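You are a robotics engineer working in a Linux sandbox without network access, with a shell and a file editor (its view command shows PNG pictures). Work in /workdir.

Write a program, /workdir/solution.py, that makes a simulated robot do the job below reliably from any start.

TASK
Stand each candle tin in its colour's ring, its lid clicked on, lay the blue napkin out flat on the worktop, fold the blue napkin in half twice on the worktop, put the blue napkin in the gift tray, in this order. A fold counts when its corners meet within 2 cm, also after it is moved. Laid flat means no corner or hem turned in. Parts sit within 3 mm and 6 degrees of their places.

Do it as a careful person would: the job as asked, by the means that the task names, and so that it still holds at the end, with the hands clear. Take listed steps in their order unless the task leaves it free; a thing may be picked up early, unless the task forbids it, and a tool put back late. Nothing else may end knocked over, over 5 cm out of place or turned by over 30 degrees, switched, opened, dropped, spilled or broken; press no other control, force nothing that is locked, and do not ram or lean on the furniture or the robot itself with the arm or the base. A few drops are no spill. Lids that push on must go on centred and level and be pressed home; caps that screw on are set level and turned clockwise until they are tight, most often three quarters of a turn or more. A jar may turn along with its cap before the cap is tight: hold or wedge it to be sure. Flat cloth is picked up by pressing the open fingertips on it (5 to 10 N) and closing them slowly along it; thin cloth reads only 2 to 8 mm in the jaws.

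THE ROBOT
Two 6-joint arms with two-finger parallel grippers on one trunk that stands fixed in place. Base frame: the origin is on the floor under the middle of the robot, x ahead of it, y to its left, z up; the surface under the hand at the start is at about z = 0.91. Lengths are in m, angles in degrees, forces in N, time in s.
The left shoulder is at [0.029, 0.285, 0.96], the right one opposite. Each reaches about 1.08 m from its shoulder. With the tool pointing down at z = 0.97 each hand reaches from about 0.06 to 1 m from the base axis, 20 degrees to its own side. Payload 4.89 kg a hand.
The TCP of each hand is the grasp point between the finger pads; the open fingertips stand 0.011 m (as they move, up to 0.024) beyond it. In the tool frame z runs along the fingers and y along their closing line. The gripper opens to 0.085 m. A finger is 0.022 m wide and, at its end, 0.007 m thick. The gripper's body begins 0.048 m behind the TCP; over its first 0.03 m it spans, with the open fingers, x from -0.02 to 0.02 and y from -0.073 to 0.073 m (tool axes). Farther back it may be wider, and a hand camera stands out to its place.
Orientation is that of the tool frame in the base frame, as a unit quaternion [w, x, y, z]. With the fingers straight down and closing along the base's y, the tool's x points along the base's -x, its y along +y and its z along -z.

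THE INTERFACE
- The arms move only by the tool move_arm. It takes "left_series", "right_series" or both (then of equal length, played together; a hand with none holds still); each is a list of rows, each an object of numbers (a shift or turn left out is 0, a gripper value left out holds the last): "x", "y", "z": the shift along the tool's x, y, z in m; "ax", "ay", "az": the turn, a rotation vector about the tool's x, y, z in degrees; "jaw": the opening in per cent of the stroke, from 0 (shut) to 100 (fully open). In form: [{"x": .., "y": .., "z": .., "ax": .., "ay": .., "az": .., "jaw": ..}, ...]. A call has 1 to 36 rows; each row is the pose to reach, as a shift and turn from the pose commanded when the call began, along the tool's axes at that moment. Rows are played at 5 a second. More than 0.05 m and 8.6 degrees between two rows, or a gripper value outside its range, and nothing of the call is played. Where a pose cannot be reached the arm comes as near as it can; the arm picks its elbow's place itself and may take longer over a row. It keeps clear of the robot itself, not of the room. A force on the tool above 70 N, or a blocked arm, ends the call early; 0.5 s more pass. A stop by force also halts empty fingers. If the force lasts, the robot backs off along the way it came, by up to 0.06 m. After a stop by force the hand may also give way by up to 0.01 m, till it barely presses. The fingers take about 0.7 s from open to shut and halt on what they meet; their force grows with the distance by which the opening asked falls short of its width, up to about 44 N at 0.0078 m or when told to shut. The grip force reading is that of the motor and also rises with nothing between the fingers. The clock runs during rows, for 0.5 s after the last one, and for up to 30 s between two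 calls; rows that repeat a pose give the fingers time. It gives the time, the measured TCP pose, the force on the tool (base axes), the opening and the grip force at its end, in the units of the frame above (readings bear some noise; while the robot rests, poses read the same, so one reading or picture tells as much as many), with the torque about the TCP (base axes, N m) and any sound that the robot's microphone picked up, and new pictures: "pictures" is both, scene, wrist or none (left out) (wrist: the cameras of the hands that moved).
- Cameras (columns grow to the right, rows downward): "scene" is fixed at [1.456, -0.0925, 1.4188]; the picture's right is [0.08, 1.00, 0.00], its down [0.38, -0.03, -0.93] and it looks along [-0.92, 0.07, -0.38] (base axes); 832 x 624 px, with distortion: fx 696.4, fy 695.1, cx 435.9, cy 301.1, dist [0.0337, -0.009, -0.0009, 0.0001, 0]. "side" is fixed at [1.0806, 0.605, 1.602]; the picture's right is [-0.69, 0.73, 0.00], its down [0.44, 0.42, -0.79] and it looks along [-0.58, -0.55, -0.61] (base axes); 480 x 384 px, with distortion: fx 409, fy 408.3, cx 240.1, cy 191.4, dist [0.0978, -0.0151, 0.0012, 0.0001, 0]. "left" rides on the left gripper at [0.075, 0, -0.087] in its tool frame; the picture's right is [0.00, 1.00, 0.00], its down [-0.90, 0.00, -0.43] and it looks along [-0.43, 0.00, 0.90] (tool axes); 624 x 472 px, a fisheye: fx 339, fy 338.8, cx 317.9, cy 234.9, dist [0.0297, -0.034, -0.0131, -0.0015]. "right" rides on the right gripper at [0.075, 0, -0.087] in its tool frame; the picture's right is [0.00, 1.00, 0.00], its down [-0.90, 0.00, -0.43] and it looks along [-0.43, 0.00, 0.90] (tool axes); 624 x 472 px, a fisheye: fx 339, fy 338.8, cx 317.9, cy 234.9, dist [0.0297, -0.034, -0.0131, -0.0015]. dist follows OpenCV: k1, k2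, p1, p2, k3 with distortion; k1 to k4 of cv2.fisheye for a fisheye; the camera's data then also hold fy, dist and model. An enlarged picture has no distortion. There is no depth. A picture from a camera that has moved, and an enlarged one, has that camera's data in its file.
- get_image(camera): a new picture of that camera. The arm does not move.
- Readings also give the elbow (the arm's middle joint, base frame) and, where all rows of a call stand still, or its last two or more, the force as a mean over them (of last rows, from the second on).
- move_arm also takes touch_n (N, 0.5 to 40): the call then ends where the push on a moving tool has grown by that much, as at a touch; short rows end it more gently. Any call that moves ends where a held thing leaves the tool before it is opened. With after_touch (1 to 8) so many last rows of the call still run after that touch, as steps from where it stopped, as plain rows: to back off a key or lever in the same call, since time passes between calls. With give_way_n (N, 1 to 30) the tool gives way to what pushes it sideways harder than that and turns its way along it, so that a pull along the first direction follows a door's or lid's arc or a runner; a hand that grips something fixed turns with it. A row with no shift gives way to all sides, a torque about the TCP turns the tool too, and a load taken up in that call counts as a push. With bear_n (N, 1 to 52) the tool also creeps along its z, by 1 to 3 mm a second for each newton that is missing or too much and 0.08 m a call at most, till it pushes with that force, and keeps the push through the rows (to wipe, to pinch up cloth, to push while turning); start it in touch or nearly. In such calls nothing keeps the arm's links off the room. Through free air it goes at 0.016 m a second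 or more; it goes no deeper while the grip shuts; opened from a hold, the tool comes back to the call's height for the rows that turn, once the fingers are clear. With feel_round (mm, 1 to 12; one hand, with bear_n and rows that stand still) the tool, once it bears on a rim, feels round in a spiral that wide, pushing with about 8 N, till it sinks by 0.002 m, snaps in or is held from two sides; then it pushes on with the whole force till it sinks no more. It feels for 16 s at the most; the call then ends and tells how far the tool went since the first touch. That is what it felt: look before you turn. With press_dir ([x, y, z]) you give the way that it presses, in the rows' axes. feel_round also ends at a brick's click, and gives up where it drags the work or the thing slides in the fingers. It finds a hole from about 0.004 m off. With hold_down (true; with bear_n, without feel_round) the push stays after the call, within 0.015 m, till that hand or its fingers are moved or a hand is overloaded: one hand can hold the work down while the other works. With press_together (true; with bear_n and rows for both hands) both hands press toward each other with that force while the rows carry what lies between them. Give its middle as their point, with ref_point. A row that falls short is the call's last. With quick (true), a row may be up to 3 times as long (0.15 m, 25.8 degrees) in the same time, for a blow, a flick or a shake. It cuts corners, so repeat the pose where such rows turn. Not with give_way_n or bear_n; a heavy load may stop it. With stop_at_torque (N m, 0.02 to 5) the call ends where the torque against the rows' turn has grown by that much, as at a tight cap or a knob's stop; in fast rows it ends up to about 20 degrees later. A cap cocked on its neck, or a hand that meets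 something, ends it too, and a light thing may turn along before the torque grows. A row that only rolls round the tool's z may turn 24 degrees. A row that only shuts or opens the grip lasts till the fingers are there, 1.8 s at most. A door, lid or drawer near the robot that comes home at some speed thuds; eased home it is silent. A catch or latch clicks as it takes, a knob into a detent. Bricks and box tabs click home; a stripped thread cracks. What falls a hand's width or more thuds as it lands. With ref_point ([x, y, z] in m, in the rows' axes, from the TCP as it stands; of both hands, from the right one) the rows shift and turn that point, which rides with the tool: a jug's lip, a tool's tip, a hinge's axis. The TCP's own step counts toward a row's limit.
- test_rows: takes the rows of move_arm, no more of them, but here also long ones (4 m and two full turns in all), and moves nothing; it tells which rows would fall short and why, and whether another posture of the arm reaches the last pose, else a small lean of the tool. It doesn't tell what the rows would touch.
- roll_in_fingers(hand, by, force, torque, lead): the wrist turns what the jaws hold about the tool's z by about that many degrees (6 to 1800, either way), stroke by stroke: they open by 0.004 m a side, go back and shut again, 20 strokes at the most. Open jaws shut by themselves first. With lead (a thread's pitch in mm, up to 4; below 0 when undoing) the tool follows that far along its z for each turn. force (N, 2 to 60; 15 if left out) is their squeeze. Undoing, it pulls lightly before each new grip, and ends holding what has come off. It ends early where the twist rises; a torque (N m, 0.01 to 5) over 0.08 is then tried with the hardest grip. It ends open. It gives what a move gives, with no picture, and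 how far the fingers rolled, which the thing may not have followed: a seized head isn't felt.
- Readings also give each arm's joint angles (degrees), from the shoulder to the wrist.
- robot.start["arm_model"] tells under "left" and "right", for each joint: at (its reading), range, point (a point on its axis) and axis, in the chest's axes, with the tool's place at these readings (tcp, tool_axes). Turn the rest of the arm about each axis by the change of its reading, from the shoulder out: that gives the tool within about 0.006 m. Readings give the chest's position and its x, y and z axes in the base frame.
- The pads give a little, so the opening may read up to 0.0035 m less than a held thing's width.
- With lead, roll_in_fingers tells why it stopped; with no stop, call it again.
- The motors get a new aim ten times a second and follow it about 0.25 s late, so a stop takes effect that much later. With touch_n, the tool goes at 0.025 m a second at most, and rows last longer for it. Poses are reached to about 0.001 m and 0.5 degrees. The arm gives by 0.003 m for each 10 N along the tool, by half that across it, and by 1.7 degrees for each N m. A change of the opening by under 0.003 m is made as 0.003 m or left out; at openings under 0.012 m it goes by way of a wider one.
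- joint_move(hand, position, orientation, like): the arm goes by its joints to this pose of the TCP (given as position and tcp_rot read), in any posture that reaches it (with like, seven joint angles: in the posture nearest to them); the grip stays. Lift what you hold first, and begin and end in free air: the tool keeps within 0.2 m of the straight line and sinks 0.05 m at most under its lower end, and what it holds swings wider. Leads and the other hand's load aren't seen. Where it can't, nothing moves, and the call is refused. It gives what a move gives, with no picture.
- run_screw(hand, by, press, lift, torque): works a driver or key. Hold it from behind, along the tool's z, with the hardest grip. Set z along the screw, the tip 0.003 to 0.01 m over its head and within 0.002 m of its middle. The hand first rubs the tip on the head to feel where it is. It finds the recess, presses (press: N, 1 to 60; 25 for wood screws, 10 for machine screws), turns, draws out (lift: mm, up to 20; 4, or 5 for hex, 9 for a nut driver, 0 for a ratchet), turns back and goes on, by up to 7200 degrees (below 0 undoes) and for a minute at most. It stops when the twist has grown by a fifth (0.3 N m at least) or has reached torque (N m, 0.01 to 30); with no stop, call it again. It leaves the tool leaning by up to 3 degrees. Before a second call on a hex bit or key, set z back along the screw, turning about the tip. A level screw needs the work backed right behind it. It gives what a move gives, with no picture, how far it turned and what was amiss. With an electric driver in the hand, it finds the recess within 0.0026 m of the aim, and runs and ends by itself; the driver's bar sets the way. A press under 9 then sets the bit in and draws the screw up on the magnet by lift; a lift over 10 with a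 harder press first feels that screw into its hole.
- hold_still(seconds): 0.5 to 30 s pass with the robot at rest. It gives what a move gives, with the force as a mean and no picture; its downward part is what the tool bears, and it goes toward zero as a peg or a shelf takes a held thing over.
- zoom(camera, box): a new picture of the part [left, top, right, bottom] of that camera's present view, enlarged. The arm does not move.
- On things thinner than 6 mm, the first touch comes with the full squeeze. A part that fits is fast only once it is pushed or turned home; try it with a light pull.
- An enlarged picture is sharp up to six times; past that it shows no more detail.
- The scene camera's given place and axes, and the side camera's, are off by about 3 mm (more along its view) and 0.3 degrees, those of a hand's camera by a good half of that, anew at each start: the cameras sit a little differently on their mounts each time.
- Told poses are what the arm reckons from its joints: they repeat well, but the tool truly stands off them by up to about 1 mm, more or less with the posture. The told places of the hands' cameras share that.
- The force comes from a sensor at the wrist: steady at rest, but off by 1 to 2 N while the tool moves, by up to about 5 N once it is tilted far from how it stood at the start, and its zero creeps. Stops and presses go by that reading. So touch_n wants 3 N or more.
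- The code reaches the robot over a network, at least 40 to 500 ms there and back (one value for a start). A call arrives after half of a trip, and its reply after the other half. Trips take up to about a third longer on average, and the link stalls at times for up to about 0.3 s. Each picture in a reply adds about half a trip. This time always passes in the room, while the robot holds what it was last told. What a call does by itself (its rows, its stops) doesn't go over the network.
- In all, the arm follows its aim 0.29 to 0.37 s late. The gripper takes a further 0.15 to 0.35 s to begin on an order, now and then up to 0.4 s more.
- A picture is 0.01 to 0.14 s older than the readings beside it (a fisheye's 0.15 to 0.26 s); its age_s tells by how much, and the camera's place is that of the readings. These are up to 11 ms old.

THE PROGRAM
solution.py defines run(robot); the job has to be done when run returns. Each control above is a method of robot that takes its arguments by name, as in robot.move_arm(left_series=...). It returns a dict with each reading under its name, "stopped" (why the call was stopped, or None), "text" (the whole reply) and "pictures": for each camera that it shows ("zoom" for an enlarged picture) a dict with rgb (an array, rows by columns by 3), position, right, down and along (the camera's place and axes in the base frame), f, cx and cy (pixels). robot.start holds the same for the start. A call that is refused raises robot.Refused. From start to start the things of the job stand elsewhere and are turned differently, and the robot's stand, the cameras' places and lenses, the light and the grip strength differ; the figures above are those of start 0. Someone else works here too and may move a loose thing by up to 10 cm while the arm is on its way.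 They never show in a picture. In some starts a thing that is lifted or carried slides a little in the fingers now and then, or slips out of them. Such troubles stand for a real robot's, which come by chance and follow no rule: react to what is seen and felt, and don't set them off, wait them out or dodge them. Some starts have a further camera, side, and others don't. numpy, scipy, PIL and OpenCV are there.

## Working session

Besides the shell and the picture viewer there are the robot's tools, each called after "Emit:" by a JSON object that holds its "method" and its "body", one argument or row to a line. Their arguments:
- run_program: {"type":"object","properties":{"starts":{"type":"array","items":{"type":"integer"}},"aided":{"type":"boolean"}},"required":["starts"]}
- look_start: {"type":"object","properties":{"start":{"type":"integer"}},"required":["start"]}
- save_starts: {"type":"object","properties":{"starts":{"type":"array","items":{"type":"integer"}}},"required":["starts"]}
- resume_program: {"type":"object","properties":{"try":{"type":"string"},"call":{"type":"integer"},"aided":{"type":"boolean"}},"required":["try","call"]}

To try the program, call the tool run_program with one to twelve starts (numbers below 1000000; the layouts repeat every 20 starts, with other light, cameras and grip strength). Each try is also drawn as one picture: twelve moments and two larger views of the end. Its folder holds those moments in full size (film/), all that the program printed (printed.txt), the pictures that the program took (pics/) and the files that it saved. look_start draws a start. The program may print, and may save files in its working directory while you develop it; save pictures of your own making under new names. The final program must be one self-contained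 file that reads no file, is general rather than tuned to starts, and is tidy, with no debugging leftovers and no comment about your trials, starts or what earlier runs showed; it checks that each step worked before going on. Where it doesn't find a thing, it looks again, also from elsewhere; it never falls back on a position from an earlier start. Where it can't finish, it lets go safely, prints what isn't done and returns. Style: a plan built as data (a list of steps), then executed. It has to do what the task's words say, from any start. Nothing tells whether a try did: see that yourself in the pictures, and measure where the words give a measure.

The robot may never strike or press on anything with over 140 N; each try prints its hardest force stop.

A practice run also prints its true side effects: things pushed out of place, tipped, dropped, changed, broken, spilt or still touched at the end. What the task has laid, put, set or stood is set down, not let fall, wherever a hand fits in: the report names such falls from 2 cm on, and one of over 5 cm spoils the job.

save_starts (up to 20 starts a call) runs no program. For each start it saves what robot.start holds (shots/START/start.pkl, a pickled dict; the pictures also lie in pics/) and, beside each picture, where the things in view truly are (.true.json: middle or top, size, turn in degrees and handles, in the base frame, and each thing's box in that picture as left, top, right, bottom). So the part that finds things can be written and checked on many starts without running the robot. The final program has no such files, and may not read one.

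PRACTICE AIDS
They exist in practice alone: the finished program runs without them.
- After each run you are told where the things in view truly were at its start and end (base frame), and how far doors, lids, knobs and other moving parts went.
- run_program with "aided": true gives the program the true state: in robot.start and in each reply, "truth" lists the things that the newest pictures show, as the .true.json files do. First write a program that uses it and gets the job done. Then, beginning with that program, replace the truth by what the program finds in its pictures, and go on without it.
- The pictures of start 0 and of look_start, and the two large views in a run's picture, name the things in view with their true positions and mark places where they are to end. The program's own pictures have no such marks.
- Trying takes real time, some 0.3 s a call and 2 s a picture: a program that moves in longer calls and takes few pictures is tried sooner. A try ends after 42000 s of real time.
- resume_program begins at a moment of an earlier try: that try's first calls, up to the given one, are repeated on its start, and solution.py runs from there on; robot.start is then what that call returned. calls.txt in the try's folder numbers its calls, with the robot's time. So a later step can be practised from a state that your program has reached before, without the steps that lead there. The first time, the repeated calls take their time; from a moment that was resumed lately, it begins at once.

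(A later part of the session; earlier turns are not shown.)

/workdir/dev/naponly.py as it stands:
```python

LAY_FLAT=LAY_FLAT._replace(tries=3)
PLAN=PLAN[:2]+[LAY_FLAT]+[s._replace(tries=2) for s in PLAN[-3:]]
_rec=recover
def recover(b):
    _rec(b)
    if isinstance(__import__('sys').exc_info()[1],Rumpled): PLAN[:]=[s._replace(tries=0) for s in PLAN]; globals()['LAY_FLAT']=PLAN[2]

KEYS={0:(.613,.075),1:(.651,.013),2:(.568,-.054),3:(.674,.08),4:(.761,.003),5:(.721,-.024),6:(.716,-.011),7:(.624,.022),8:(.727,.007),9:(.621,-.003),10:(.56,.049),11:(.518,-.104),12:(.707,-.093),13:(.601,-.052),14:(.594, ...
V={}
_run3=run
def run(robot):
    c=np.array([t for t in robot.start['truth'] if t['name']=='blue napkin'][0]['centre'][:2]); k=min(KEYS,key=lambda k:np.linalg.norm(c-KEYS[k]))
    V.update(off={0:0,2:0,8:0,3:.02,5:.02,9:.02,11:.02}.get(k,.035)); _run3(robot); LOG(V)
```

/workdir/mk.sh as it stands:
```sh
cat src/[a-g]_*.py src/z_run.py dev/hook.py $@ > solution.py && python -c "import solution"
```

```bash
cd /workdir && cat src/a_head.py src/d_arms.py src/e_bench.py
```

```text
"""Pack the gift tray: tins into their rings, lids on, napkin flattened, folded twice and put in."""
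import itertools
from collections import namedtuple

import cv2
import numpy as np
from scipy import ndimage, optimize
from scipy.spatial.transform import Rotation

TABLE = 0.91
HANDS = ('left', 'right')
SIDE = {'left': 1, 'right': -1}

# A round thing: its height, its outer radius, and its visible edges as (radius, depth under its top).
Shape = namedtuple('Shape', 'height radius edges')
TIN = Shape(0.034, 0.025, ((0.0241, 0.0), (0.0250, 0.0)))
LID = Shape(0.012, 0.028, ((0.0261, 0.0), (0.0275, 0.0013)))
RING = Shape(0.008, 0.030, ((0.0298, 0.0), (0.0272, 0.0), (0.0259, 0.008)))
COLOURS = {'teal': (-0.6, 0.0), 'orange': (0.2, -0.8), 'purple': (0.2, 0.6), 'pink': (0.2, 0.1)}  # as tints
NAPKIN = 0.29  # its side
STRIPE = 0.007  # width of its white stripes; one of them runs along an edge

# The gift tray, from the middle of its four rings.
SLOTS = np.array([[-0.048, -0.037], [-0.048, 0.037], [0.048, -0.037], [0.048, 0.037]])
NAPKIN_BED = np.array([0.0, -0.173])
TRAY_HALF = 0.103
TRAY_FLOOR = TABLE + 0.005
RING_TOP = TRAY_FLOOR + RING.height
TIN_TOP = TRAY_FLOOR + TIN.height
LID_TOP = TIN_TOP + 0.002


class Trouble(Exception):
    """A step did not work out."""


class Rumpled(Trouble):
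    """The napkin is out of shape and has to be laid flat again."""


def unit(v):
    v = np.asarray(v, float)
    return v / np.linalg.norm(v)


def apart(a, b):
    """Distance on the worktop."""
    return float(np.hypot(a[0] - b[0], a[1] - b[1]))


def at(xy, z):
    return np.array([xy[0], xy[1], z], float)


def heading(v):
    return float(np.degrees(np.arctan2(v[1], v[0])))


def turned(v, degrees):
    c, s = np.cos(np.radians(degrees)), np.sin(np.radians(degrees))
    return np.asarray(v, float) @ np.array([[c, s], [-s, c]])


# ---------------------------------------------------------------- arms and cameras

DOWN = Rotation.from_quat([0, 1, 0, 0])
STROKE = 0.085
STRAIGHT = 0.81  # the most that upper arm and forearm may span


def pose(xyz, yaw=0.0, lean=(0.0, 0.0)):
    """A tool pose: the TCP, the turn about the upright, and the lean about base x and y, in degrees."""
    return np.array([*xyz, yaw, *lean], float)


def attitude(p):
    return Rotation.from_rotvec([p[4], p[5], 0], degrees=True) * Rotation.from_euler('z', p[3], degrees=True) * DOWN


def shifted(p, x=0.0, y=0.0, z=0.0):
    return p + [x, y, z, 0, 0, 0]


def raised(p, z):
    return shifted(p, z=z - p[2])


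def fingertips(width):
    """How far the fingertips stand beyond the TCP at this opening."""
    return 0.011 + 0.057 * (np.sqrt(1 - (width / 0.114 - 0.087) ** 2) - 0.755)


def span(hand, p):
    """Distance from the shoulder joint to the wrist joint at this pose."""
    along = attitude(p).apply([0, 0, 1.0])
    wrist = p[:3] - 0.242 * along - [0.06, 0.42 * SIDE[hand], 0.96]
    swing = np.arctan2(wrist[1], wrist[0]) + SIDE[hand] * np.arcsin(0.134 / np.hypot(wrist[0], wrist[1]))
    ahead, across = np.array([[np.cos(swing), np.sin(swing), 0], [-np.sin(swing), np.cos(swing), 0]])
    wrist = wrist - 0.1 * unit(np.cross(along, across))
    return np.hypot(wrist @ ahead, wrist[2])


def reaches(hand, *poses, spare=0.0):
    return all(span(hand, p) < STRAIGHT - spare for p in poses)


def by_tips(tips, width, yaw, lean=(0.0, 0.0)):
    """The pose that has the point midway between the fingertips at tips."""
    p = pose(tips, yaw, lean)
    return shifted(p, *-attitude(p).apply([0, 0, fingertips(width)]))


def within_reach(hand, p):
    """The pose, leaning away from the shoulder as far as it has to for the arm to get there."""
    outward = unit(p[:2] - [0.06, 0.42 * SIDE[hand]])
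    leaning = (p + [0, 0, 0, 0, outward[1] * lean, -outward[0] * lean] for lean in range(0, 46, 3))
    return next((q for q in leaning if reaches(hand, q)), p)


class Arms:
    """Moves the arms through poses in the base frame and keeps track of the poses last commanded."""

    def __init__(self, robot):
        self.robot = robot
        self.state = dict(robot.start)
        self.aim = {hand: pose((0, 0, 0)) for hand in HANDS}
        self.aim = {hand: self.measured(hand) for hand in HANDS}

    def measured(self, hand):
        w, x, y, z = self.state[hand + '_tcp_rot']
        turn = Rotation.from_quat([x, y, z, w]) * DOWN.inv()
        qz, qw = turn.as_quat()[2:]
        yaw, near = np.degrees(2 * np.arctan2(qz, qw)), self.aim[hand][3]
        lean = (turn * Rotation.from_euler('z', -yaw, degrees=True)).as_rotvec(degrees=True)
        return pose(self.state[hand + '_position'], (yaw - near + 180) % 360 - 180 + near, lean[:2])

    def width(self, hand):
        return self.state[hand + '_width']

    def force(self, hand):
        return np.array(self.state[hand + '_contact_force'], float)

    def _play(self, paths, options):
        """One call of move_arm; paths gives each hand's (pose, opening) for every row."""
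        series = {}
        for hand, path in paths.items():
            back = attitude(self.aim[hand]).inv()
            series[hand + '_series'] = rows = []
            for p, width in path:
                values = [*back.apply(p[:3] - self.aim[hand][:3]), *(back * attitude(p)).as_rotvec(degrees=True)]
                rows.append(dict(zip(('x', 'y', 'z', 'ax', 'ay', 'az'), map(float, values))))
                if width is not None:
                    rows[-1]['jaw'] = float(np.clip(100 * width / STROKE, 0, 100))
        reply = self.robot.move_arm(**series, **options)
        self.state.update(reply)
        for hand, path in paths.items():
            now, meant = self.measured(hand), path[-1][0]
            if 'feel_round' not in options:
                turn, give = attitude(now), [0.00015, 0.00015, 0.00045 if 'bear_n' in options else 0.0003]
                now[:3] -= turn.apply(turn.inv().apply(self.force(hand)) * give)
            if reply['stopped'] or 'bear_n' in options or np.linalg.norm((now - meant)[:3]) > 0.004:
                self.aim[hand] = now
            elif not np.allclose(meant, self.aim[hand]):
                self.aim[hand] = (now + meant) / 2
        return reply

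    def short(self, goals):
        return any(np.linalg.norm((self.aim[hand] - goal)[:3]) > 0.01 for hand, goal in goals.items())

    def play(self, paths, **options):
        """Plays the rows in as few calls as may be, and gives the last reply."""
        count, first = max(map(len, paths.values())), 0
        paths = {hand: path + path[-1:] * (count - len(path)) for hand, path in paths.items()}
        while True:
            last = min(first + 36, count)
            while any(np.abs(p - self.aim[hand])[3:].sum() > 170 for hand in paths for p, _ in paths[hand][first:last]):
                last -= 1
            reply = self._play({hand: path[first:last] for hand, path in paths.items()}, options)
            if reply['stopped'] or last == count or self.short({h: path[last - 1][0] for h, path in paths.items()}):
                return reply
            first = last

    def move(self, goals, step=0.045, width=None, rest=0, **options):
        """Takes each hand of goals through its pose or list of poses, in step with the other."""
        goals = {hand: np.atleast_2d(way) for hand, way in goals.items()}
        now = {hand: self.aim[hand] for hand in goals}
        paths = {hand: [] for hand in goals}
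        for leg in range(max(map(len, goals.values()))):
            moves = {hand: way[min(leg, len(way) - 1)] - now[hand] for hand, way in goals.items()}
            rows = int(max(max(np.linalg.norm(m[:3]) / step, (abs(m[3]) + np.hypot(*m[4:])) / 8)
                           for m in moves.values())) + 1
            for hand, m in moves.items():
                paths[hand] += [(now[hand] + m * (row + 1) / rows, width) for row in range(rows)]
                now[hand] = now[hand] + m
        return self.play({hand: path + path[-1:] * rest for hand, path in paths.items()}, **options)

    def go(self, goals, **options):
        """A move that nothing should stop."""
        reply = self.move(goals, **options)
        if reply['stopped']:
            raise Trouble(reply['stopped'].split(';')[0])
        if self.short({hand: np.atleast_2d(way)[-1] for hand, way in goals.items()}):
            raise Trouble('the arm did not get there')
        return reply

    def grip(self, hands, width, rows=3):
        return self.play({hand: [(self.aim[hand], width)] * rows for hand in hands})

    def bear(self, hand, force, rows=4, **options):
        return self.play({hand: [(self.aim[hand], None)] * rows}, bear_n=force, **options)


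class Eyes:
    """The hand cameras. Their pictures are given with the camera's place as calibrated."""

    def __init__(self, robot, arms):
        self.robot, self.arms = robot, arms
        self.error = {hand: np.zeros(3) for hand in HANDS}
        self.mount, self.sight, self.lens = {}, {}, {}
        for hand in HANDS:
            pic, p = self._as_arrays(robot.start['pictures'][hand]), arms.measured(hand)
            back = attitude(p).inv()
            self.mount[hand] = back.apply(pic['position'] - p[:3])
            self.sight[hand] = back.apply(unit(pic['along'] - 0.28 * pic['down']))  # middle of the view above the fingers
            self.lens[hand] = dict(pic, **{axis: back.apply(pic[axis]) for axis in ('right', 'down', 'along')})

    @staticmethod
    def _as_arrays(pic):
        return dict(pic, **{key: np.array(pic[key], float) for key in ('position', 'right', 'down', 'along')})

    def _corrected(self, hand, pic):
        pic = self._as_arrays(pic)
        pic['position'] += attitude(self.arms.measured(hand)).apply(self.error[hand])
        return pic

    def picture(self, hand):
        return self._corrected(hand, self.robot.get_image(camera=hand)['pictures'][hand])

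    def close_up(self, hand, point, half=0.045):
        """An enlarged picture of what lies within half of the point."""
        p, lens = self.arms.measured(hand), self.lens[hand]
        local = attitude(p).inv().apply(point - p[:3])
        size = np.array(lens['rgb'].shape[1::-1])
        r = min(half * lens['f'] / np.linalg.norm(local - self.mount[hand]), size[1] / 2 - 1)
        middle = np.clip(project(dict(lens, position=self.mount[hand]), local), r, size - r)
        box = [int(v) for v in (*(middle - r), *(middle + r))]
        return self._corrected(hand, self.robot.zoom(camera=hand, box=box)['pictures']['zoom'])

    def over(self, hand, xy, z, yaw):
        """The pose at TCP height z that has the camera straight over xy."""
        return pose(at(xy - attitude(pose((0, 0, 0), yaw)).apply(self.mount[hand])[:2], z), yaw)

    def viewpoint(self, hand, xy, height):
        """A pose within reach from which the camera, this high over the worktop, has xy in the middle of its view."""
        outward = unit(np.asarray(xy) - [0.06, 0.42 * SIDE[hand]])
        for lean in range(0, 50, 5):
            p = pose((0, 0, 0), 0, (outward[1] * lean, -outward[0] * lean))
            ray = attitude(p).apply(self.sight[hand])
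            p[:3] = at(xy, TABLE) + ray * height / ray[2] - attitude(p).apply(self.mount[hand])
            if reaches(hand, p, spare=0.01):
                break
        return p


# ---------------------------------------------------------------- the bench

SAFE = 1.03  # TCP height at which empty fingers pass over everything in the work area


class Bench:
    """The robot, and what is known about the things on the worktop."""

    def __init__(self, robot):
        self.arms = Arms(robot)
        self.eyes = Eyes(robot, self.arms)
        self.tray, self.tray_turn = None, 0.0
        self.middle = None  # of the free part of the worktop, across
        self.edge = None  # x of the worktop's front edge
        self.ring_colours = ()
        self.filled = [False] * len(SLOTS)
        self.discs = []
        self.napkin = np.zeros((0, 2))
        self.cloth = None
        self.white_far = True  # whether the white edge is at the far end of the doubled napkin
        self.hem_faces = (0, 0)  # the way that the napkin's loose hem was left, if known

    def slots(self):
        return self.tray + turned(SLOTS, self.tray_turn)

    def travel(self, hand, goal, **options):
        """Takes an empty hand to the goal over the top of things, the other hand out of its way."""
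        other = HANDS[hand == 'left']
        ways = {hand: goal}
        if SIDE[other] * (self.arms.aim[other][1] - goal[1]) < 0.4:
            y = SIDE[other] * max(SIDE[other] * goal[1] + 0.42, 0.35)
            ways[other] = pose((0.5, np.clip(y, -0.7, 0.7), 1.15))
        rising = {h: within_reach(h, raised(self.arms.aim[h], SAFE)) for h in ways if self.arms.aim[h][2] < SAFE - 0.025}
        if rising:
            self.arms.go(rising)
        self.arms.go(ways, rest=1, **options)

    def look_down(self, hand, xy, height):
        self.travel(hand, self.eyes.viewpoint(hand, xy, height), width=STROKE)
        return self.eyes.picture(hand)

    def survey_tray(self):
        """Finds the tray's rings, looking from further places if need be."""
        first = np.array([0.6, 0.45]) if self.tray is None else self.tray
        for offset in ((0, 0), (0, -0.2), (0.12, 0.15), (-0.12, 0)):
            pic = self.look_down('left', first + offset, 0.42)
            found = find_slots(pic, first + offset, 0.26, self.filled, self.tray_turn)
            if found:
                self.tray, self.tray_turn = found
                return pic
        raise Trouble('the gift tray is not to be seen')

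    def survey_discs(self, wanted):
        """Finds the loose tins and lids, from one place after another till wanted(discs) picks one."""
        x, y = self.edge + 0.17, self.middle
        places = (('right', (x, y - 0.3)), ('left', (x, y + 0.2)), ('right', (x + 0.08, y - 0.1)),
                  ('right', (x, y - 0.5)), ('left', self.tray))
        self.discs = []
        for hand, xy in places:
            pic = self.look_down(hand, xy, 0.43)
            for disc in find_discs(pic, xy, (0.25, 0.36)):
                spot = disc.top(TIN)
                in_place = any(full and apart(spot, slot) < 0.02 for full, slot in zip(self.filled, self.slots()))
                on_bench = self.edge < spot[0] < self.edge + 0.42 and y - 0.7 < spot[1] < self.tray[1] + 0.1
                empty_ring = any(apart(disc.top(LID), slot) < 0.008 for slot in self.slots())
                known = any(apart(spot, other.top(TIN)) < 0.035 for other in self.discs)
                if on_bench and not (in_place or empty_ring or known):
                    self.discs.append(disc)
            view = TopView(pic, (x, y), 0.3, TABLE + 0.015, 0.002)
            cloth = outline(view, blue(view))
            if cloth is not None and abs(cloth[:, 1].mean() - xy[1]) < 0.4:
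                self.napkin = cloth[::3]
            disc = wanted(self.discs)
            if disc:
                return disc
        raise Trouble('it is not to be seen')

    def room(self, points):
        """Free distance on the worktop round each point, up to the nearest tin, lid, napkin or tray."""
        points = np.atleast_2d(points)[:, :2]
        local = np.abs(turned(points - self.tray, -self.tray_turn) - [0, -0.097])
        gaps = [np.linalg.norm(np.maximum(local - [TRAY_HALF, 0.176], 0), axis=1)]
        gaps += [np.linalg.norm(points - disc.seen[:2], axis=1) - LID.radius for disc in self.discs]
        if len(self.napkin):
            hull = cv2.convexHull(self.napkin.astype(np.float32))
            gaps.append([-cv2.pointPolygonTest(hull, tuple(map(float, p)), True) for p in points])
        return np.min(gaps, axis=0)

    def measure(self, hand, guess, shape, **options):
        """Top of the round thing near the guess, or None if there is none."""
        top, _, clarity = fit_circle(self.eyes.close_up(hand, guess), guess, shape, **options)
        return top if clarity > 0.4 else None

    def calibrate(self, hand, top, shape, yaws):
        """Finds the error in the camera's stated place from two opposite views of one round thing."""
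        seen, turns = [], []
        for yaw in yaws:
            self.travel(hand, self.eyes.over(hand, top[:2], SAFE, yaw))
            seen.append(self.measure(hand, top, shape, reach=0.014, depth=0.012))
            turns.append(attitude(self.arms.measured(hand)).as_matrix()[:2, :2])
            if seen[-1] is None:
                raise Trouble('the thing to calibrate on has gone')
        error = np.append(np.linalg.solve(turns[0] - turns[1], (seen[1] - seen[0])[:2]), np.mean(seen, 0)[2] - top[2])
        if np.linalg.norm(error) > 0.012:
            raise Trouble('the two views disagree')
        self.eyes.error[hand] += error


def get_bearings(bench):
    """Finds the tray, the colours of its rings and the worktop's edge, and calibrates the left camera."""
    bench.survey_tray()
    bench.calibrate('left', at(bench.slots()[0], RING_TOP), RING, (-90, 90))
    pic = bench.look_down('left', bench.tray, 0.24)
    found = find_slots(pic, bench.tray, 0.09, bench.filled, bench.tray_turn)
    if not found:
        raise Trouble('the gift tray has moved')
    bench.tray, bench.tray_turn = found
    tops = [fit_circle(pic, at(xy, RING_TOP), RING, depth=0.002)[0] for xy in bench.slots()]
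    bench.ring_colours = ring_colours(pic, [top[:2] for top in tops])
    bench.middle = bench.tray[1] - 0.47
    beyond = np.array([bench.tray[0] - TRAY_HALF, bench.middle + 0.05])
    bench.edge = find_edge(bench.look_down('left', beyond + [0.06, 0], 0.4), beyond)


def calibrate_right(bench):
    def turns(disc):
        return [bench.eyes.over('right', disc.top(TIN)[:2], SAFE, yaw) for yaw in (-90, 90)]

    def tin_within_reach(discs):
        return min((d for d in discs if colour_of(d.shade) != 'pale'), default=None,
                   key=lambda d: max(span('right', p) for p in turns(d)))

    bench.calibrate('right', bench.survey_discs(tin_within_reach).top(TIN), TIN, (-90, 90))
```

```bash
cd /workdir && cat src/g_napkin.py src/z_run.py
```

```text
# ---------------------------------------------------------------- the napkin

OVERHANG = 0.016  # how far the napkin's end stands over the worktop's edge to be gripped
SCOOP = -60  # lean of a hand that grips it there
ABREAST = 0.05  # half the distance between two hands that hold one end of the doubled napkin


def lane(bench):
    """y of the middle of the strip of worktop on which the napkin is worked."""
    return bench.tray[1] - 0.475


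def look_at_napkin(bench, xy=None, height=0.42):
    """Finds the napkin and looks at it from straight above."""
    home = np.array([bench.edge + 0.16, lane(bench)])
    for guess in (home if xy is None else xy, home + [0, 0.22], home - [0, 0.25], home + [0.18, 0]):
        for _ in range(3):
            pic = bench.look_down('left' if guess[1] > -0.08 else 'right', guess, height)
            view = TopView(pic, guess, 0.3, TABLE + 0.002)
            mask = blue(view) * (view.xy[..., 0] > bench.edge - 0.06)
            points = outline(view, mask)
            if points is None:
                break
            cloth = Cloth(view, mask, points)
            LOGCLOTH(cloth)
            if apart(cloth.centre, guess) < 0.06:
                return cloth
            guess = cloth.centre
    raise Trouble('the napkin is not to be seen')


def lies_as(cloth, long, short):
    """Whether the outline is a clean rectangle of this size."""
    sides = sorted((cloth.sides[:2] + cloth.sides[2:]) / 2)
    if short < NAPKIN: return np.abs(np.array(sides) - [short, long] + 0.003).max() < 0.02
    return (cloth.blunt < 0.0085 and cloth.bulge < 0.018 and np.abs(cloth.sides[:2] - cloth.sides[2:]).max() < 0.02
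            and np.abs(np.array(sides) - [short, long] + 0.003).max() < 0.012)


def on_top(xy, width, yaw, height=0.0, lean=(0.0, 0.0)):
    """The pose with the fingertips this high over the worktop."""
    return by_tips(at(xy, TABLE + height + 0.011 * np.sin(np.radians(np.hypot(*lean)))), width, yaw, lean)


def come_down(bench, spots, width):
    """Brings the fingertips of the hands just over their spots, given as (xy, yaw)."""
    arms = bench.arms
    goals = {hand: within_reach(hand, on_top(xy, width, yaw, 0.004)) for hand, (xy, yaw) in spots.items()}
    above = {hand: within_reach(hand, shifted(goal, z=0.06)) for hand, goal in goals.items()}
    if len(goals) == 1:
        bench.travel(*next(iter(above.items())), width=width)
    else:
        arms.go({hand: [within_reach(hand, raised(p, SAFE + 0.03)), p] for hand, p in above.items()}, width=width)
    arms.move({hand: shifted(goal, z=0.015) for hand, goal in goals.items()}, step=0.02)
    arms.move(goals, step=0.008)


def pinch(bench, spots, width, toward=(0.0, 0.0)):
    """Presses the open fingertips on the cloth and closes them along it.
    With toward, the finger on that side stays where it is and the other one comes to it."""
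    arms = bench.arms
    come_down(bench, spots, width)
    closing = np.linspace(width, 0, 6 + 4 * any(toward))
    widths = [width, width, *closing, 0, 0]
    gone = [(width - w) / 2 for w in [width] + widths[:-1]]
    arms.play({hand: [(shifted(arms.aim[hand], *np.multiply(toward, run)), w) for run, w in zip(gone, widths)]
               for hand in spots}, bear_n=7)
    arms.move({hand: shifted(arms.measured(hand), z=0.002) for hand in spots}, width=0.0, rest=2)
    check_held(arms, spots, 'the fingers did not take the cloth')


def holds_cloth(arms, hand):
    return 0.0008 < arms.width(hand) < 0.0135


def check_held(arms, hands, complaint='the cloth slipped out of the fingers'):
    LOG('held', [(arms.width(h), arms.state[h + '_finger_force'], np.round(arms.force(h), 1).tolist()) for h in hands])
    if not all(holds_cloth(arms, hand) for hand in hands):
        raise Trouble(complaint)


def pair(middle, height, half, turn=0.0, lean=0.0, yaw=None, width=0.0):
    """Both hands, half from the middle on either side, leaning about the line between them.
    Their cameras are on the outside, unless a yaw is given for both."""
    return {hand: within_reach(hand, by_tips(at(middle + turned([0, side * half], turn), TABLE + height),
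                                             width, turn + (yaw or -90 * side), turned([0, lean], turn)))
            for hand, side in SIDE.items()}


def go_through(arms, stations, **options):
    return arms.go({hand: [station[hand] for station in stations] for hand in stations[0]}, **options)


def pair_of(spots):
    """Middle, half distance and turn of two spots."""
    left, right = spots['left'][0], spots['right'][0]
    return (left + right) / 2, apart(left, right) / 2, heading(turned(left - right, -90))


def pull_taut(arms, place, half):
    """Draws the hands apart till the cloth between them is taut; place gives their poses for a half distance."""
    arms.move(place(half), step=0.004, touch_n=3)
    check_held(arms, HANDS)
    tips = [arms.measured(h)[:3] + attitude(arms.measured(h)).apply([0, 0, fingertips(0)]) for h in HANDS]
    return apart(*tips) / 2 - 0.0015


def shake_out(bench, cloth):
    """Lifts the napkin by the ends of a hem, draws it taut, and trails it over the worktop and a little beyond."""
    arms, y = bench.arms, lane(bench)
    corners = sorted(find_hem(cloth.view, cloth.mask, bench.hem_faces), key=lambda corner: -corner.xy[1])
    spots = {hand: (c.xy + 0.011 * c.along + 0.011 * c.inward, heading(turned(c.along, 90 * SIDE[hand])) - 90 * SIDE[hand])
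             for hand, c in zip(HANDS, corners)}
    LOG('hem', spots)
    pinch(bench, spots, 0.032)
    middle, half, turn = pair_of(spots)
    arms.go({hand: within_reach(hand, shifted(arms.aim[hand], z=0.06)) for hand in HANDS}, step=0.03)
    high = np.array([bench.edge + 0.2, y])
    go_through(arms, [pair(middle + (high - middle) * t, 0.08 + 0.215 * t, half, turn * (1 - t), -20 * t)
                      for t in (0.3, 0.65, 1)], step=0.04)
    check_held(arms, HANDS)
    half = pull_taut(arms, lambda h: pair(high, 0.295, h, lean=-20), 0.145)
    LOG('half', half)
    bench.hem_faces = (1, 0)
    way = ((0.32, 0.29, -35), (0.32, 0.285, -35), (0.28, 0.225, -30), (0.12, 0.05, -5), (0.03, 0.01, 0), (-0.008, 0.006, 0))
    go_through(arms, [pair([bench.edge + x, y], z, half, lean=lean) for x, z, lean in way], step=0.03)
    check_held(arms, HANDS)
    arms.go(pair([bench.edge - 0.02, y], 0.006, half), width=0.03, rest=2)
    arms.go({hand: raised(arms.aim[hand], SAFE) for hand in HANDS})


def slide_back(bench, cloth):
    """Draws the spread napkin by its far corners till all of it lies on the worktop."""
    arms = bench.arms
    inward = {hand: turned([-0.018, -0.018 * side], cloth.turn) for hand, side in SIDE.items()}
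    come_down(bench, {hand: (cloth.corners[k] + inward[hand], 0) for hand, k in zip(HANDS, (3, 2))}, 0.0)
    ends = {hand: shifted(arms.aim[hand], bench.edge + NAPKIN + 0.024 - cloth.corners[k, 0], 0.002 * SIDE[hand])
            for hand, k in zip(HANDS, (3, 2))}
    arms.play({hand: [(arms.aim[hand], None)] * 2 for hand in HANDS}, bear_n=3.5)
    arms.move({hand: within_reach(hand, raised(end, arms.aim[hand][2])) for hand, end in ends.items()},
              step=0.01, rest=1, bear_n=3.5)
    arms.go({hand: within_reach(hand, raised(arms.aim[hand], SAFE)) for hand in HANDS})


def lay_flat(bench):
    cloth = look_at_napkin(bench)
    if not lies_as(cloth, NAPKIN, NAPKIN):
        shake_out(bench, cloth)
        cloth = look_at_napkin(bench, np.array([bench.edge + 0.13, lane(bench)]))
    if cloth.corners[:2, 0].min() < bench.edge + 0.005 and cloth.area > 0.6 * NAPKIN ** 2:
        slide_back(bench, cloth)
        cloth = look_at_napkin(bench)
    if not lies_as(cloth, NAPKIN, NAPKIN):
        if cloth.corners[:2, 0].min() > bench.edge:
            bench.hem_faces = (-1, 0)
        raise Trouble('it does not lie flat yet')
    bench.cloth = cloth


def last_seen(bench, long, short):
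    """The napkin as the step before left it or, after a trouble, as it is now."""
    cloth, bench.cloth = bench.cloth or look_at_napkin(bench), None
    if not lies_as(cloth, long, short):
        raise Rumpled('it is out of shape')
    return cloth


def fold_once(bench):
    """Lifts the napkin along its middle line and lays it down doubled, one end over the worktop's edge."""
    arms, cloth = bench.arms, last_seen(bench, NAPKIN, NAPKIN)
    left, right = cloth.middle_of(3), cloth.middle_of(1)
    across, inset = unit(left - right), 0.012
    white_left = cloth.whiteness(3) > cloth.whiteness(1)
    left, right = left + across * STRIPE * white_left, right - across * STRIPE * (not white_left)
    bench.hem_faces, bench.white_far = (-1, 0), white_left
    pinch(bench, {'left': (left - inset * across, heading(across)), 'right': (right + inset * across, heading(across))}, 0.034)
    middle, half, turn = (left + right) / 2, apart(left, right) / 2 - inset, heading(across) - 90

    def hanging(xy, half, turn):
        return pair(xy, 0.17, half, turn, yaw=90)

    arms.go(hanging(middle, half, turn), step=0.025)
    half = pull_taut(arms, lambda h: hanging(middle, h, turn), half + 0.008)
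    LOG('half', half, white_left, cloth.whiteness(3), cloth.whiteness(1))
    crease = np.array([bench.edge - OVERHANG + inset + half, min(lane(bench) + 0.11, 0.125)])

    def along(run, z, lean):
        return pair(crease + [0, run], z, half, -90, lean, yaw=90)

    start = crease - [0, 0.22]
    go_through(arms, [hanging(middle + (start - middle) * t, half, turn - (90 + turn) * t)
                      for t in np.linspace(0, 1, 9)[1:]], rest=2)
    check_held(arms, HANDS)
    way = ((-0.22, 0.142, 0), (-0.15, 0.119, -10), (-0.1, 0.083, -20), (-0.05, 0.035, -35), (0, 0.012, -35))
    go_through(arms, [along(*stop) for stop in way], step=0.02)
    check_held(arms, HANDS)
    bench.hem_faces = (0, -1)
    arms.go(along(0, 0.016, -35), width=0.014, rest=2)
    go_through(arms, [along(0.025, 0.03, -35), along(0.025, 0.09, -20)], step=0.015)
    arms.go({hand: pose((bench.edge + 0.1, 0.22 * SIDE[hand], SAFE + 0.07)) for hand in HANDS})
    bench.cloth = look_at_napkin(bench, crease - [0, 0.07])
    if not lies_as(bench.cloth, NAPKIN, NAPKIN / 2):
        raise Rumpled('the corners do not meet')


def grip_overhang(bench, places):
    """Takes all layers of what stands over the worktop's edge between the fingers; places gives y for each hand."""
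    arms = bench.arms

    def lower_tips(run, z, width):
        middle = np.array([run, z]) + turned([width / 2, 0], -SCOOP)
        return {hand: by_tips((bench.edge + middle[0], y, TABLE + middle[1]), width, -90 * SIDE[hand], (0, SCOOP))
                for hand, y in places.items()}

    above = {hand: pose((bench.edge + 0.05, y, SAFE + 0.05), -90 * SIDE[hand], (0, -20)) for hand, y in places.items()}
    if len(places) == 1:
        bench.travel(*next(iter(above.items())), width=0.06)
    else:
        go_through(arms, [{hand: shifted(p, y=0.12 * SIDE[hand]) for hand, p in above.items()}, above], width=0.06)
    arms.go(lower_tips(-0.045, 0.03, 0.06))
    go_through(arms, [lower_tips(-0.042, -0.036, 0.06), lower_tips(-0.022, -0.036, 0.06)], step=0.02)
    arms.move(lower_tips(-0.008, -0.036, 0.06), step=0.005, touch_n=8)
    rise = [(z, w, w) for z, w in zip(np.linspace(-0.032, -0.008, 6), np.linspace(0.055, 0.03, 6))]
    rise += [(-0.008, 0.03, w) for w in (0.03, 0.02, 0.01, 0, 0, 0, 0)]
    arms.play({hand: [(lower_tips(-0.008, z, w)[hand], opening) for z, w, opening in rise] for hand in places})
    WRIST('4shut', 'left'); check_held(arms, places, 'the fingers did not take the cloth')


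def near_end(bench, cloth, white):
    """The left and right corner of the napkin's end that stands over the worktop's edge."""
    corners = cloth.corners[:2] - [STRIPE * white, 0]
    LOG('near end', np.round(corners - [bench.edge, 0], 4).tolist(), white)
    if not 0.006 < bench.edge - corners[:, 0].mean() < 0.035 or abs(corners[0, 0] - corners[1, 0]) > 0.025:
        raise Rumpled('its end does not stand over the edge')
    return corners


def fold_again(bench):
    """Draws the doubled napkin over the edge by one end till the other end stands over it, and lays end on end."""
    arms = bench.arms
    held = near_end(bench, last_seen(bench, NAPKIN, NAPKIN / 2), not bench.white_far)
    y, bite = held[:, 1].mean(), bench.edge + 0.001 - held[:, 0].mean()
    grip_overhang(bench, {hand: y + ABREAST * side for hand, side in SIDE.items()})
    length = NAPKIN - bite

    def along(run, z, lean):
        return pair([bench.edge - OVERHANG + run, y], z, ABREAST, lean=lean)

    way = ((0.035, 0.05, -55), (0.06, 0.15, -35), (0.05, 0.25, -20), (0.03, 0.3, -15), (-0.04, 0.3, -15))
    go_through(arms, [along(*stop) for stop in way], step=0.03, rest=3)
    SNAP('5hang', at([bench.edge - .03, y], 1.08))
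    way = ((-0.04, 0.24, -10), (0.03, 0.2, -5), (0.12, 0.14, 0), (0.21, 0.06, 15), (length - 0.005, 0.018, 20))
    go_through(arms, [along(*stop) for stop in way], step=0.02)
    check_held(arms, HANDS); SNAP('6flat', at([bench.edge + .13, y], .92))
    flap = length - NAPKIN / 2

    def page(angle):
        return NAPKIN / 2 + flap * np.cos(np.radians(angle)), 0.012 + 0.8 * flap * np.sin(np.radians(angle))

    go_through(arms, [along(*page(angle), 20 - angle * 20 / 105) for angle in range(15, 106, 15)], step=0.02, rest=2)
    view = TopView(bench.eyes.picture('left'), (bench.edge + 0.02, y), 0.11, TABLE + 0.002)
    mask = blue(view) * (np.abs(view.xy[..., 0] - bench.edge - 0.02) < 0.07)
    points = outline(view, mask)
    if points is None:
        raise Rumpled('its other end is not to be seen')
    base = Cloth(view, mask, points); LOGCLOTH(base)
    base = near_end(bench, base, bench.white_far)
    skew = heading(base[0] - base[1]) - heading(held[0] - held[1])

    def over_base(run, z, lean, width=0.0):
        return pair(base.mean(0) + [run, 0], z, ABREAST, skew, lean, width=width)

    go_through(arms, [over_base(*page(angle), SCOOP * min((angle - 105) / 60, 1)) for angle in range(120, 181, 15)], step=0.02)
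    check_held(arms, HANDS); WRIST('7laid', 'right')
    arms.go(over_base(bite, 0.016, SCOOP, 0.012), width=0.012, rest=3)
    arms.go(over_base(-0.025, 0.014, SCOOP, 0.012), step=0.01)
    go_through(arms, [over_base(-0.025, 0.05, SCOOP), pair([bench.edge + 0.05, y], 0.15, ABREAST, lean=-20),
                      pair([bench.edge + 0.05, y], 0.15, 0.2, lean=-20)])
    bench.cloth = look_at_napkin(bench, base.mean(0) + [NAPKIN / 4, 0], 0.3)
    if not lies_as(bench.cloth, NAPKIN / 2, NAPKIN / 2):
        raise Rumpled('the corners do not meet')


def put_in_tray(bench):
    """Grips all layers of the folded napkin, carries it to the tray and lays it in, creased side first."""
    arms = bench.arms
    ends = near_end(bench, last_seen(bench, NAPKIN / 2, NAPKIN / 2), False)
    bench.survey_tray()
    bed = bench.tray + turned(NAPKIN_BED, bench.tray_turn)
    aside = -V['off']
    y = ends[:, 1].mean() + aside
    grip_overhang(bench, {'left': y})

    def held(xy, z, lean, width=0.0):
        return by_tips(at(xy, z), width, -90, (0, lean))

    def in_bed(run, z, lean, width=0.0):
        return held(bed + [run, aside], TRAY_FLOOR + z, lean, width)

    lift = [held((bench.edge + x, y), TABLE + z, lean) for x, z, lean in ((0.015, 0.05, -55), (0.05, 0.13, -45), (0.07, 0.19, -40))]
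    arms.go({'left': lift + [in_bed(0.045, 0.185, -35)]}, step=0.025, rest=3)
    check_held(arms, ['left']); SNAP('8hang', at(bed, 1.03), .15)
    way = ((0.045, 0.13, -35), (0.02, 0.1, -35), (-0.02, 0.055, -35), (-0.05, 0.016, -35))
    arms.go({'left': [in_bed(*stop) for stop in way]}, step=0.015)
    check_held(arms, ['left']); SNAP('9in', at(bed, .92), .13)
    arms.go({'left': in_bed(-0.052, 0.02, -35, 0.016)}, width=0.016, rest=3)
    arms.go({'left': [in_bed(-0.07, 0.042, -35, 0.016), in_bed(-0.08, 0.1, -35, 0.016)]}, step=0.01)
    cloth = look_at_napkin(bench, bed, 0.3)
    LOG('in bed', np.round(cloth.centre - bed, 3))


def lay_down(bench, hands):
    """Trails the cloth that these hands hold down onto the middle of the worktop."""
    arms = bench.arms
    middle = np.mean([arms.aim[hand][:3] for hand in hands], axis=0)
    height = max(middle[2] - TABLE, 0.1)
    for other in set(HANDS) - set(hands):
        arms.move({other: [raised(arms.aim[other], TABLE + height), pose((0.5, lane(bench) + 0.45 * SIDE[other], 1.2))]})
    for x, y, z in ((middle[0], middle[1], height), (bench.edge + 0.1 + 0.6 * height, lane(bench), height),
                    (bench.edge + 0.1, lane(bench), 0.04)):
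        shift = np.array([x, y, TABLE + z]) - middle
        arms.move({hand: within_reach(hand, pose(arms.aim[hand][:3] + shift, arms.aim[hand][3])) for hand in hands}, step=0.03)
        middle = np.mean([arms.aim[hand][:3] for hand in hands], axis=0)
    bench.hem_faces = (1, 0)


# ---------------------------------------------------------------- the plan

Step = namedtuple('Step', 'outcome action arguments tries')
LAY_FLAT = Step('the napkin laid out flat', lay_flat, (), 12)
PLAN = [
    Step('the gift tray found', get_bearings, (), 3),
    Step('the right camera calibrated', calibrate_right, (), 3),
    *(Step(f'the {colour} tin stood in its ring', stand_tin, (colour,), 5) for colour in COLOURS),
    *(Step(f'the lid clicked onto the {colour} tin', close_tin, (colour,), 5) for colour in COLOURS),
    LAY_FLAT,
    Step('the napkin folded once', fold_once, (), 9),
    Step('the napkin folded twice', fold_again, (), 7),
    Step('the napkin put in the tray', put_in_tray, (), 7),
]


def recover(bench):
    """Lets go of whatever is held, lifts the hands clear and forgets where the loose things were."""
    arms = bench.arms
    holding = [hand for hand in HANDS if holds_cloth(arms, hand)]
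    if any(arms.aim[hand][2] > TABLE + 0.05 for hand in holding):
        lay_down(bench, holding)
    for hand in HANDS:
        arms.grip([hand], min(arms.width(hand) + 0.02, STROKE))
    for hand in HANDS:
        if arms.aim[hand][2] < SAFE - 0.025:
            arms.move({hand: within_reach(hand, raised(arms.aim[hand], SAFE))})
    bench.discs, bench.cloth = [], None


def run(robot):
    bench, number, tried = Bench(robot), 0, [0] * len(PLAN)
    while number < len(PLAN) and tried[number] < PLAN[number].tries:
        step = PLAN[number]
        tried[number] += 1
        try:
            step.action(bench, *step.arguments)
            print('done:', step.outcome)
            number += 1
        except Trouble as trouble:
            print(f'trouble with "{step.outcome}": {trouble}')
            recover(bench)
            if isinstance(trouble, Rumpled):
                number = PLAN.index(LAY_FLAT)
    for step in PLAN[number:]:
        print('NOT DONE:', step.outcome)
```

```bash
cd /workdir && cat src/c_find.py dev/hook.py && ./mk.sh dev/naponly.py
```

```text
# ---------------------------------------------------------------- finding things

def tint(pixels):
    """Log ratios red/green and blue/green: they do not depend on how bright the light is."""
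    r, g, b = np.median(pixels, 0) + 1
    return np.log([r / g, b / g])


def colour_of(shade):
    """Name of a tint; pink, grey and white are too alike to tell one by one and all count as pale."""
    red, blue = shade
    return 'teal' if red < -0.12 else 'purple' if blue > 0.18 else 'orange' if blue < -0.52 else 'pale'


def find_discs(pic, centre, half):
    """The tins and lids in view, each placed as it would be at the height of a tin and of a lid."""
    z = TABLE + (TIN.height + LID.height) / 2
    view = TopView(pic, centre, half, z)
    score = np.maximum(view.roundness(0.025), view.roundness(0.0265))
    grey = np.log(view.rgb.mean(-1) + 20)
    pattern = np.abs(cv2.GaussianBlur(grey, (0, 0), 1.5) - cv2.GaussianBlur(grey, (0, 0), 4))
    discs = []
    for i, j in sorted(np.argwhere((score > 0.5) & (score == ndimage.maximum_filter(score, 9))),
                       key=lambda ij: -score[tuple(ij)]):
        xy = view.xy[i, j]
        plain = np.median(pattern[np.linalg.norm(view.xy - xy, axis=-1) < 0.016]) < 0.02
        if plain and all(apart(xy, other.seen) > 0.04 for other in discs):
            discs.append(Disc(at(xy, z), pic['position'], tint(view.colours(xy, 0.005, 0.018)), score[i, j]))
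    return discs


class Disc(namedtuple('Disc', 'seen eye shade score')):
    """A round top along the line of sight from the eye through the point where it was seen."""

    def top(self, shape):
        ray = self.seen - self.eye
        return self.eye + ray * (TABLE + shape.height - self.eye[2]) / ray[2]


def find_slots(pic, centre, half, filled, turn):
    """Middle and turn of the pattern of four rings; filled tells which of them hold a tin."""
    views = [TopView(pic, centre, half, z) for z in (RING_TOP, TIN_TOP)]
    maps = [(views[0].roundness(0.030) + views[0].roundness(0.026)) / 2, views[1].roundness(0.026)]
    maps = [ndimage.maximum_filter(m, 3) for m in maps]
    xy, best = views[0].xy[::2, ::2], (0.0, None, None)
    for angle in turn + np.arange(-30, 31, 1.5):
        score = np.mean([views[0].value(maps[full], xy + slot) for full, slot in zip(filled, turned(SLOTS, angle))], 0)
        if score.max() > best[0]:
            best = (score.max(), xy.reshape(-1, 2)[score.argmax()], angle)
    return best[1:] if best[0] > 0.45 else None


def ring_colours(pic, places):
    """The colour of each ring, as the sharing out of the four colours that fits best."""
    shades = np.array([tint(TopView(pic, xy, 0.04, RING_TOP, 0.0005).colours(xy, 0.027, 0.0293)) for xy in places])
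    return max(itertools.permutations(COLOURS), key=lambda order: np.sum(shades * [COLOURS[c] for c in order]))


def find_edge(pic, beyond):
    """x of the worktop's front edge: the longest sharp line across, short of the given point."""
    view = TopView(pic, beyond - [0.05, 0], (0.07, 0.12), TABLE)
    tone = cv2.GaussianBlur(np.log(view.rgb + 20), (0, 0), 1)
    jump = np.median(np.linalg.norm(np.gradient(tone, axis=0), axis=-1) * view.seen, axis=1)
    lines = np.flatnonzero((jump > 0.5 * jump.max()) & (jump == ndimage.maximum_filter1d(jump, 7)))
    return view.xy[lines[-1], 0, 0]


def morphed(view, mask, operation, size):
    n = 2 * int(size / view.step / 2) + 1
    return cv2.morphologyEx(mask, operation, cv2.getStructuringElement(cv2.MORPH_ELLIPSE, (n, n)), borderValue=0)


def blue(view):
    """Mask of the napkin's blue in a top view, with the white stripes between filled in."""
    r, g, b = np.moveaxis(cv2.GaussianBlur(view.rgb, (0, 0), 0.001 / view.step), -1, 0)
    mask = (((b - r) / (b + r + 10) > 0.06) & (b > 1.02 * g) & (g > r) & view.seen).astype(np.uint8)
    return morphed(view, morphed(view, mask, cv2.MORPH_OPEN, 0.003), cv2.MORPH_CLOSE, 0.015)


def outline(view, mask):
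    """Anticlockwise outline of the largest patch of the mask, or None if it is too small for the napkin."""
    contours, _ = cv2.findContours(mask, cv2.RETR_EXTERNAL, cv2.CHAIN_APPROX_NONE)
    largest = max(contours, key=cv2.contourArea, default=None)
    if largest is None or cv2.contourArea(largest) * view.step ** 2 < 0.006:
        return None
    points = view.xy[largest[:, 0, 1], largest[:, 0, 0]]
    return points if cv2.contourArea(points.astype(np.float32), True) > 0 else points[::-1]


def stripe_field(view, mask):
    """For each pixel the way that the stripes run nearby, as a complex number with twice their angle."""
    tone = cv2.GaussianBlur(np.log((view.rgb[..., 0] + 10) / (view.rgb[..., 2] + 10)), (0, 0), 0.001 / view.step)
    gx, gy = np.gradient(tone)
    inside = cv2.distanceTransform(mask, cv2.DIST_L2, 3) * view.step > 0.004
    across = (gx + 1j * gy) ** 2 * inside
    sigma = 0.008 / view.step
    return -ndimage.gaussian_filter(across, sigma) / (ndimage.gaussian_filter(np.abs(across), sigma) + 1e-12)


# A corner of the napkin, with the ways along its hem and into the cloth.
Corner = namedtuple('Corner', 'xy along inward')


def find_hem(view, mask, facing):
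    """The two ends of the longest stretch of the outline that the stripes run into.
    Of two such stretches, the one facing the given way is preferred."""
    points = outline(view, morphed(view, mask, cv2.MORPH_CLOSE, 0.06))
    arc = np.append(0, np.cumsum(np.linalg.norm(np.diff(points, axis=0), axis=1)))
    steps = np.arange(0, arc[-1], 0.002)
    line = np.interp(steps, arc, points @ [1, 1j])
    n, field = len(line), stripe_field(view, mask)

    def chord(back, on):
        way = np.roll(line, -on) - np.roll(line, back)
        return way / np.abs(way)

    def plane(z):
        return np.stack([z.real, z.imag], -1)

    inward = 1j * chord(3, 3)
    stripes = view.value(field, plane(line + 0.008 * inward))
    crossing = np.append(0, np.cumsum(np.tile((stripes * inward.conj() ** 2).real, 3))) * 0.002
    bend = np.minimum(np.angle(chord(0, 15) / chord(15, 0)), 1.7)
    first, length = np.mgrid[n:2 * n, 35:min(150, int(0.42 * n))]
    last = first + length
    beside = crossing[first] - crossing[first - 15] + crossing[last + 15] - crossing[last]
    score = crossing[last] - crossing[first] - beside + 0.03 * (bend[first % n] + bend[last % n]) + 0.0007 * length
    score += 0.25 * (1j * (line[first % n] - line[last % n]) * complex(*facing).conjugate()).real
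    corners = []
    for i, way in ((first.flat[score.argmax()] % n, 1), (last.flat[score.argmax()] % n, -1)):
        ahead, behind = chord(0, 12)[i], -chord(12, 0)[i]
        middle = ahead * np.exp(0.5j * (np.angle(behind / ahead) % (2 * np.pi)))
        near = line[np.arange(i - 6, i + 7) % n]
        tip = near[np.argmin((near / middle).real)]
        corners.append(Corner(*map(plane, (tip, middle * 1j ** (-way / 2), middle * 1j ** (way / 2)))))
    return corners


def sharp_corner(points, before, corner, after):
    """Where the two edges of the outline that run up to a corner would meet."""
    normals, offsets = [], []
    for neighbour in (before, after):
        way = unit(neighbour - corner + 1e-9)
        run, aside = (points - corner) @ way, (points - corner) @ turned(way, 90)
        edge = points[(run > 0.025) & (run < 0.08) & (np.abs(aside) < 0.025)]
        if len(edge) < 10:
            return corner
        normals.append(np.linalg.svd(edge - edge.mean(0))[2][1])
        offsets.append(normals[-1] @ edge.mean(0))
    meeting = np.linalg.lstsq(normals, offsets, rcond=None)[0]
    return meeting if apart(meeting, corner) < 0.035 else corner


class Cloth:
    """The napkin as seen from above. Its corners are in the order near left, near right, far right, far left."""

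    def __init__(self, view, mask, points):
        self.view, self.mask, self.points = view, mask, points
        box = cv2.boxPoints(cv2.minAreaRect(points.astype(np.float32) * 1000)) / 1000
        self.centre = box.mean(0).astype(float)
        self.turn = (heading(box[1] - box[0]) + 45) % 90 - 45
        signs = np.array([[-1, 1], [-1, -1], [1, -1], [1, 1]])
        rough = points[np.argmax(turned(points, -self.turn) @ signs.T, axis=0)]
        self.corners = np.array([sharp_corner(points, rough[k - 1], rough[k], rough[k - 3]) for k in range(4)])
        self.sides = np.linalg.norm(np.roll(self.corners, -1, axis=0) - self.corners, axis=1)
        self.area = cv2.contourArea(points.astype(np.float32))
        self.blunt = max(apart(self.nearest(corner), corner) for corner in self.corners)
        quad = self.corners.astype(np.float32)
        self.bulge = max(abs(cv2.pointPolygonTest(quad, tuple(map(float, p)), True)) for p in points[::3])

    def nearest(self, xy):
        """The point of the outline next to xy."""
        return self.points[np.argmin(np.linalg.norm(self.points - xy, axis=1))]

    def middle_of(self, side):
        """The middle of the side that runs from this corner to the next."""
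        return self.nearest((self.corners[side] + self.corners[side - 3]) / 2)

    def whiteness(self, side):
        """How much less yellow a narrow band just outside this side is than the worktop farther out."""
        a, b = self.corners[side], self.corners[side - 3]
        out = turned(unit(b - a), -90)
        reach, along = (self.points - a) @ out, (self.points - a) @ unit(b - a) / apart(a, b)
        edge = self.points[(np.abs(reach) < 0.02) & (np.abs(along - 0.5) < 0.4)]
        tone = np.log((self.view.rgb[..., 2] + 10) / (self.view.rgb[..., 0] + 10))
        near, far = (np.median(self.view.value(tone, edge[:, None] + np.linspace(*band, 3)[:, None] * out))
                     for band in ((0.0045, 0.0065), (0.011, 0.015)))
        return near - far

# ---- dev harness
import time as _time, pickle as _pickle
_T0=_time.time(); _B=[None]; _N=[0]
def LOG(*a):
    open('log.txt','a').write(' '.join(str(x) for x in ('%.0f'%_B[0].arms.state['t'],)+a)+'\n')
_print=print
def print(*a):
    LOG(*a); 
    if a[0]!='done:': _print('%.0f'%_B[0].arms.state['t'],*a)
_init=Bench.__init__
def _i(s,r): _B[0]=s; _init(s,r)
_TRUTH=[None]
Bench.__init__=_i
_play=Arms._play
def _p(s,paths,options):
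    r=_play(s,paths,options)
    extra=[l for l in r['text'].split('\n') if not l.startswith(('left','right','t:','chest')) and 'as much as was asked' not in l and l.strip()]
    if extra: LOG('  TEXT',list(paths),{k:v for k,v in options.items()},' | '.join(extra)[:260])
    for h,p in paths.items():
        d=s.measured(h)-p[-1][0]
        if not r['stopped'] and 'bear_n' not in options and np.linalg.norm(d[:3])>0.004: LOG('  SHORT',h,np.round(p[-1][0],3),np.round(d,3),s.force(h))
    return r
Arms._play=_p
_corr=Eyes._corrected
def _c(s,hand,pic):
    pic=_corr(s,hand,pic); _N[0]+=1
    _pickle.dump({k:v for k,v in pic.items() if k!='rgb'}|dict(hand=hand,t=s.arms.state['t'],png=cv2.imencode('.png',pic['rgb'])[1]),open('q%03d.pkl'%_N[0],'wb')); return pic
Eyes._corrected=_c
_fit=fit_circle
def fit_circle(pic,guess,shape,**k):
    r=_fit(pic,guess,shape,**k); LOG('  fit q%d'%_N[0],{TIN:'tin',LID:'lid',RING:'ring'}[shape],np.round(r[0],4),np.round((r[0]-guess)*1000,1),round(r[1],1),round(r[2],2)); return r
_fd=find_discs
def find_discs(*a):
    D=_fd(*a); LOG('  discs q%d'%_N[0],' '.join('%s(%.2f,%.2f)%.2f[%.2f,%.2f]'%(colour_of(d.shade),*d.seen[:2],d.score,*d.shade) for d in D)); return D
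_run=run
def run(robot):
    _run(robot); b=_B[0]; LOG('cal',b.eyes.error,'edge',b.edge,'tray',b.tray,b.tray_turn,'real',round(_time.time()-_T0))

def _pic(s,hand):
    r=s.robot.get_image(camera=hand); n=[t for t in r.get('truth',[]) if t['name']=='blue napkin']; _TRUTH[0]=n[0] if n else None
    return s._corrected(hand,r['pictures'][hand])
Eyes.picture=_pic
def LOGCLOTH(c):
    N=_TRUTH[0]; step=[f.function for f in __import__('inspect').stack(0) if f.function in ('lay_flat','fold_once','fold_again','put_in_tray')]
    LOG('CLOTH q%d'%_N[0],step[:1],'sides',np.round(c.sides*1000).astype(int),'bulge %.0f area %.3f turn %.0f blunt %.0f'%(c.bulge*1000,c.area/NAPKIN**2,c.turn,c.blunt*1000),np.round(c.corners*1000).astype(int).tolist())
    if N:
        C=np.array(N['own_corners']); D=np.linalg.norm(C[:,None]-C[None],axis=-1)
        LOG('  TRUE',np.round(C*1000).astype(int).tolist(),'open',N['lies_open'],'top',N['top_z'],'d',np.round(np.sort(D[np.triu_indices(4,1)])*1000).astype(int))
    im=np.ascontiguousarray(c.view.rgb[::-1,::-1,::-1].astype(np.uint8)); px=lambda p: tuple(int(a) for a in (len(im)-1-c.view.pixel(p))[::-1])
    for k in c.corners: cv2.circle(im,px(k),2,(0,0,255),-1)
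    for k in (N['own_corners'] if N else []): cv2.circle(im,px(k[:2]),2,(0,255,0),-1)
    cv2.imwrite('c%03d_%s.jpg'%(_N[0],step[0] if step else ''),im[100:-100,100:-100] if len(im)>500 else im)
def SNAP(name,point,half=0.2):
    robot=_B[0].arms.robot; W,H=832,624; p=_SCENE
    d=point-p['position']; uv=np.array([p['f']*(d@p['right'])/(d@p['along'])+p['cx'],p['f']*(d@p['down'])/(d@p['along'])+p['cy']]); r=half*p['f']/np.linalg.norm(d)
    u=np.clip(uv[0],r,W-r); v=np.clip(uv[1],r,H-r)
    cv2.imwrite('s%03d_%s.jpg'%(_N[0],name),robot.zoom(camera='scene',box=[int(a) for a in (u-r,v-r,u+r,v+r)])['pictures']['zoom']['rgb'][:,:,::-1])
def WRIST(name,h):
    cv2.imwrite('w%03d_%s.jpg'%(_N[0],name),(255*(_B[0].arms.robot.get_image(camera=h)['pictures'][h]['rgb'][60:420,130:500,::-1]/255.)**0.7).astype(np.uint8))
_run2=run
def run(robot):
    global _SCENE
    _SCENE=Eyes._as_arrays((robot.start['pictures'].get('scene') or robot.get_image(camera='scene')['pictures']['scene']))
    _run2(robot)
```

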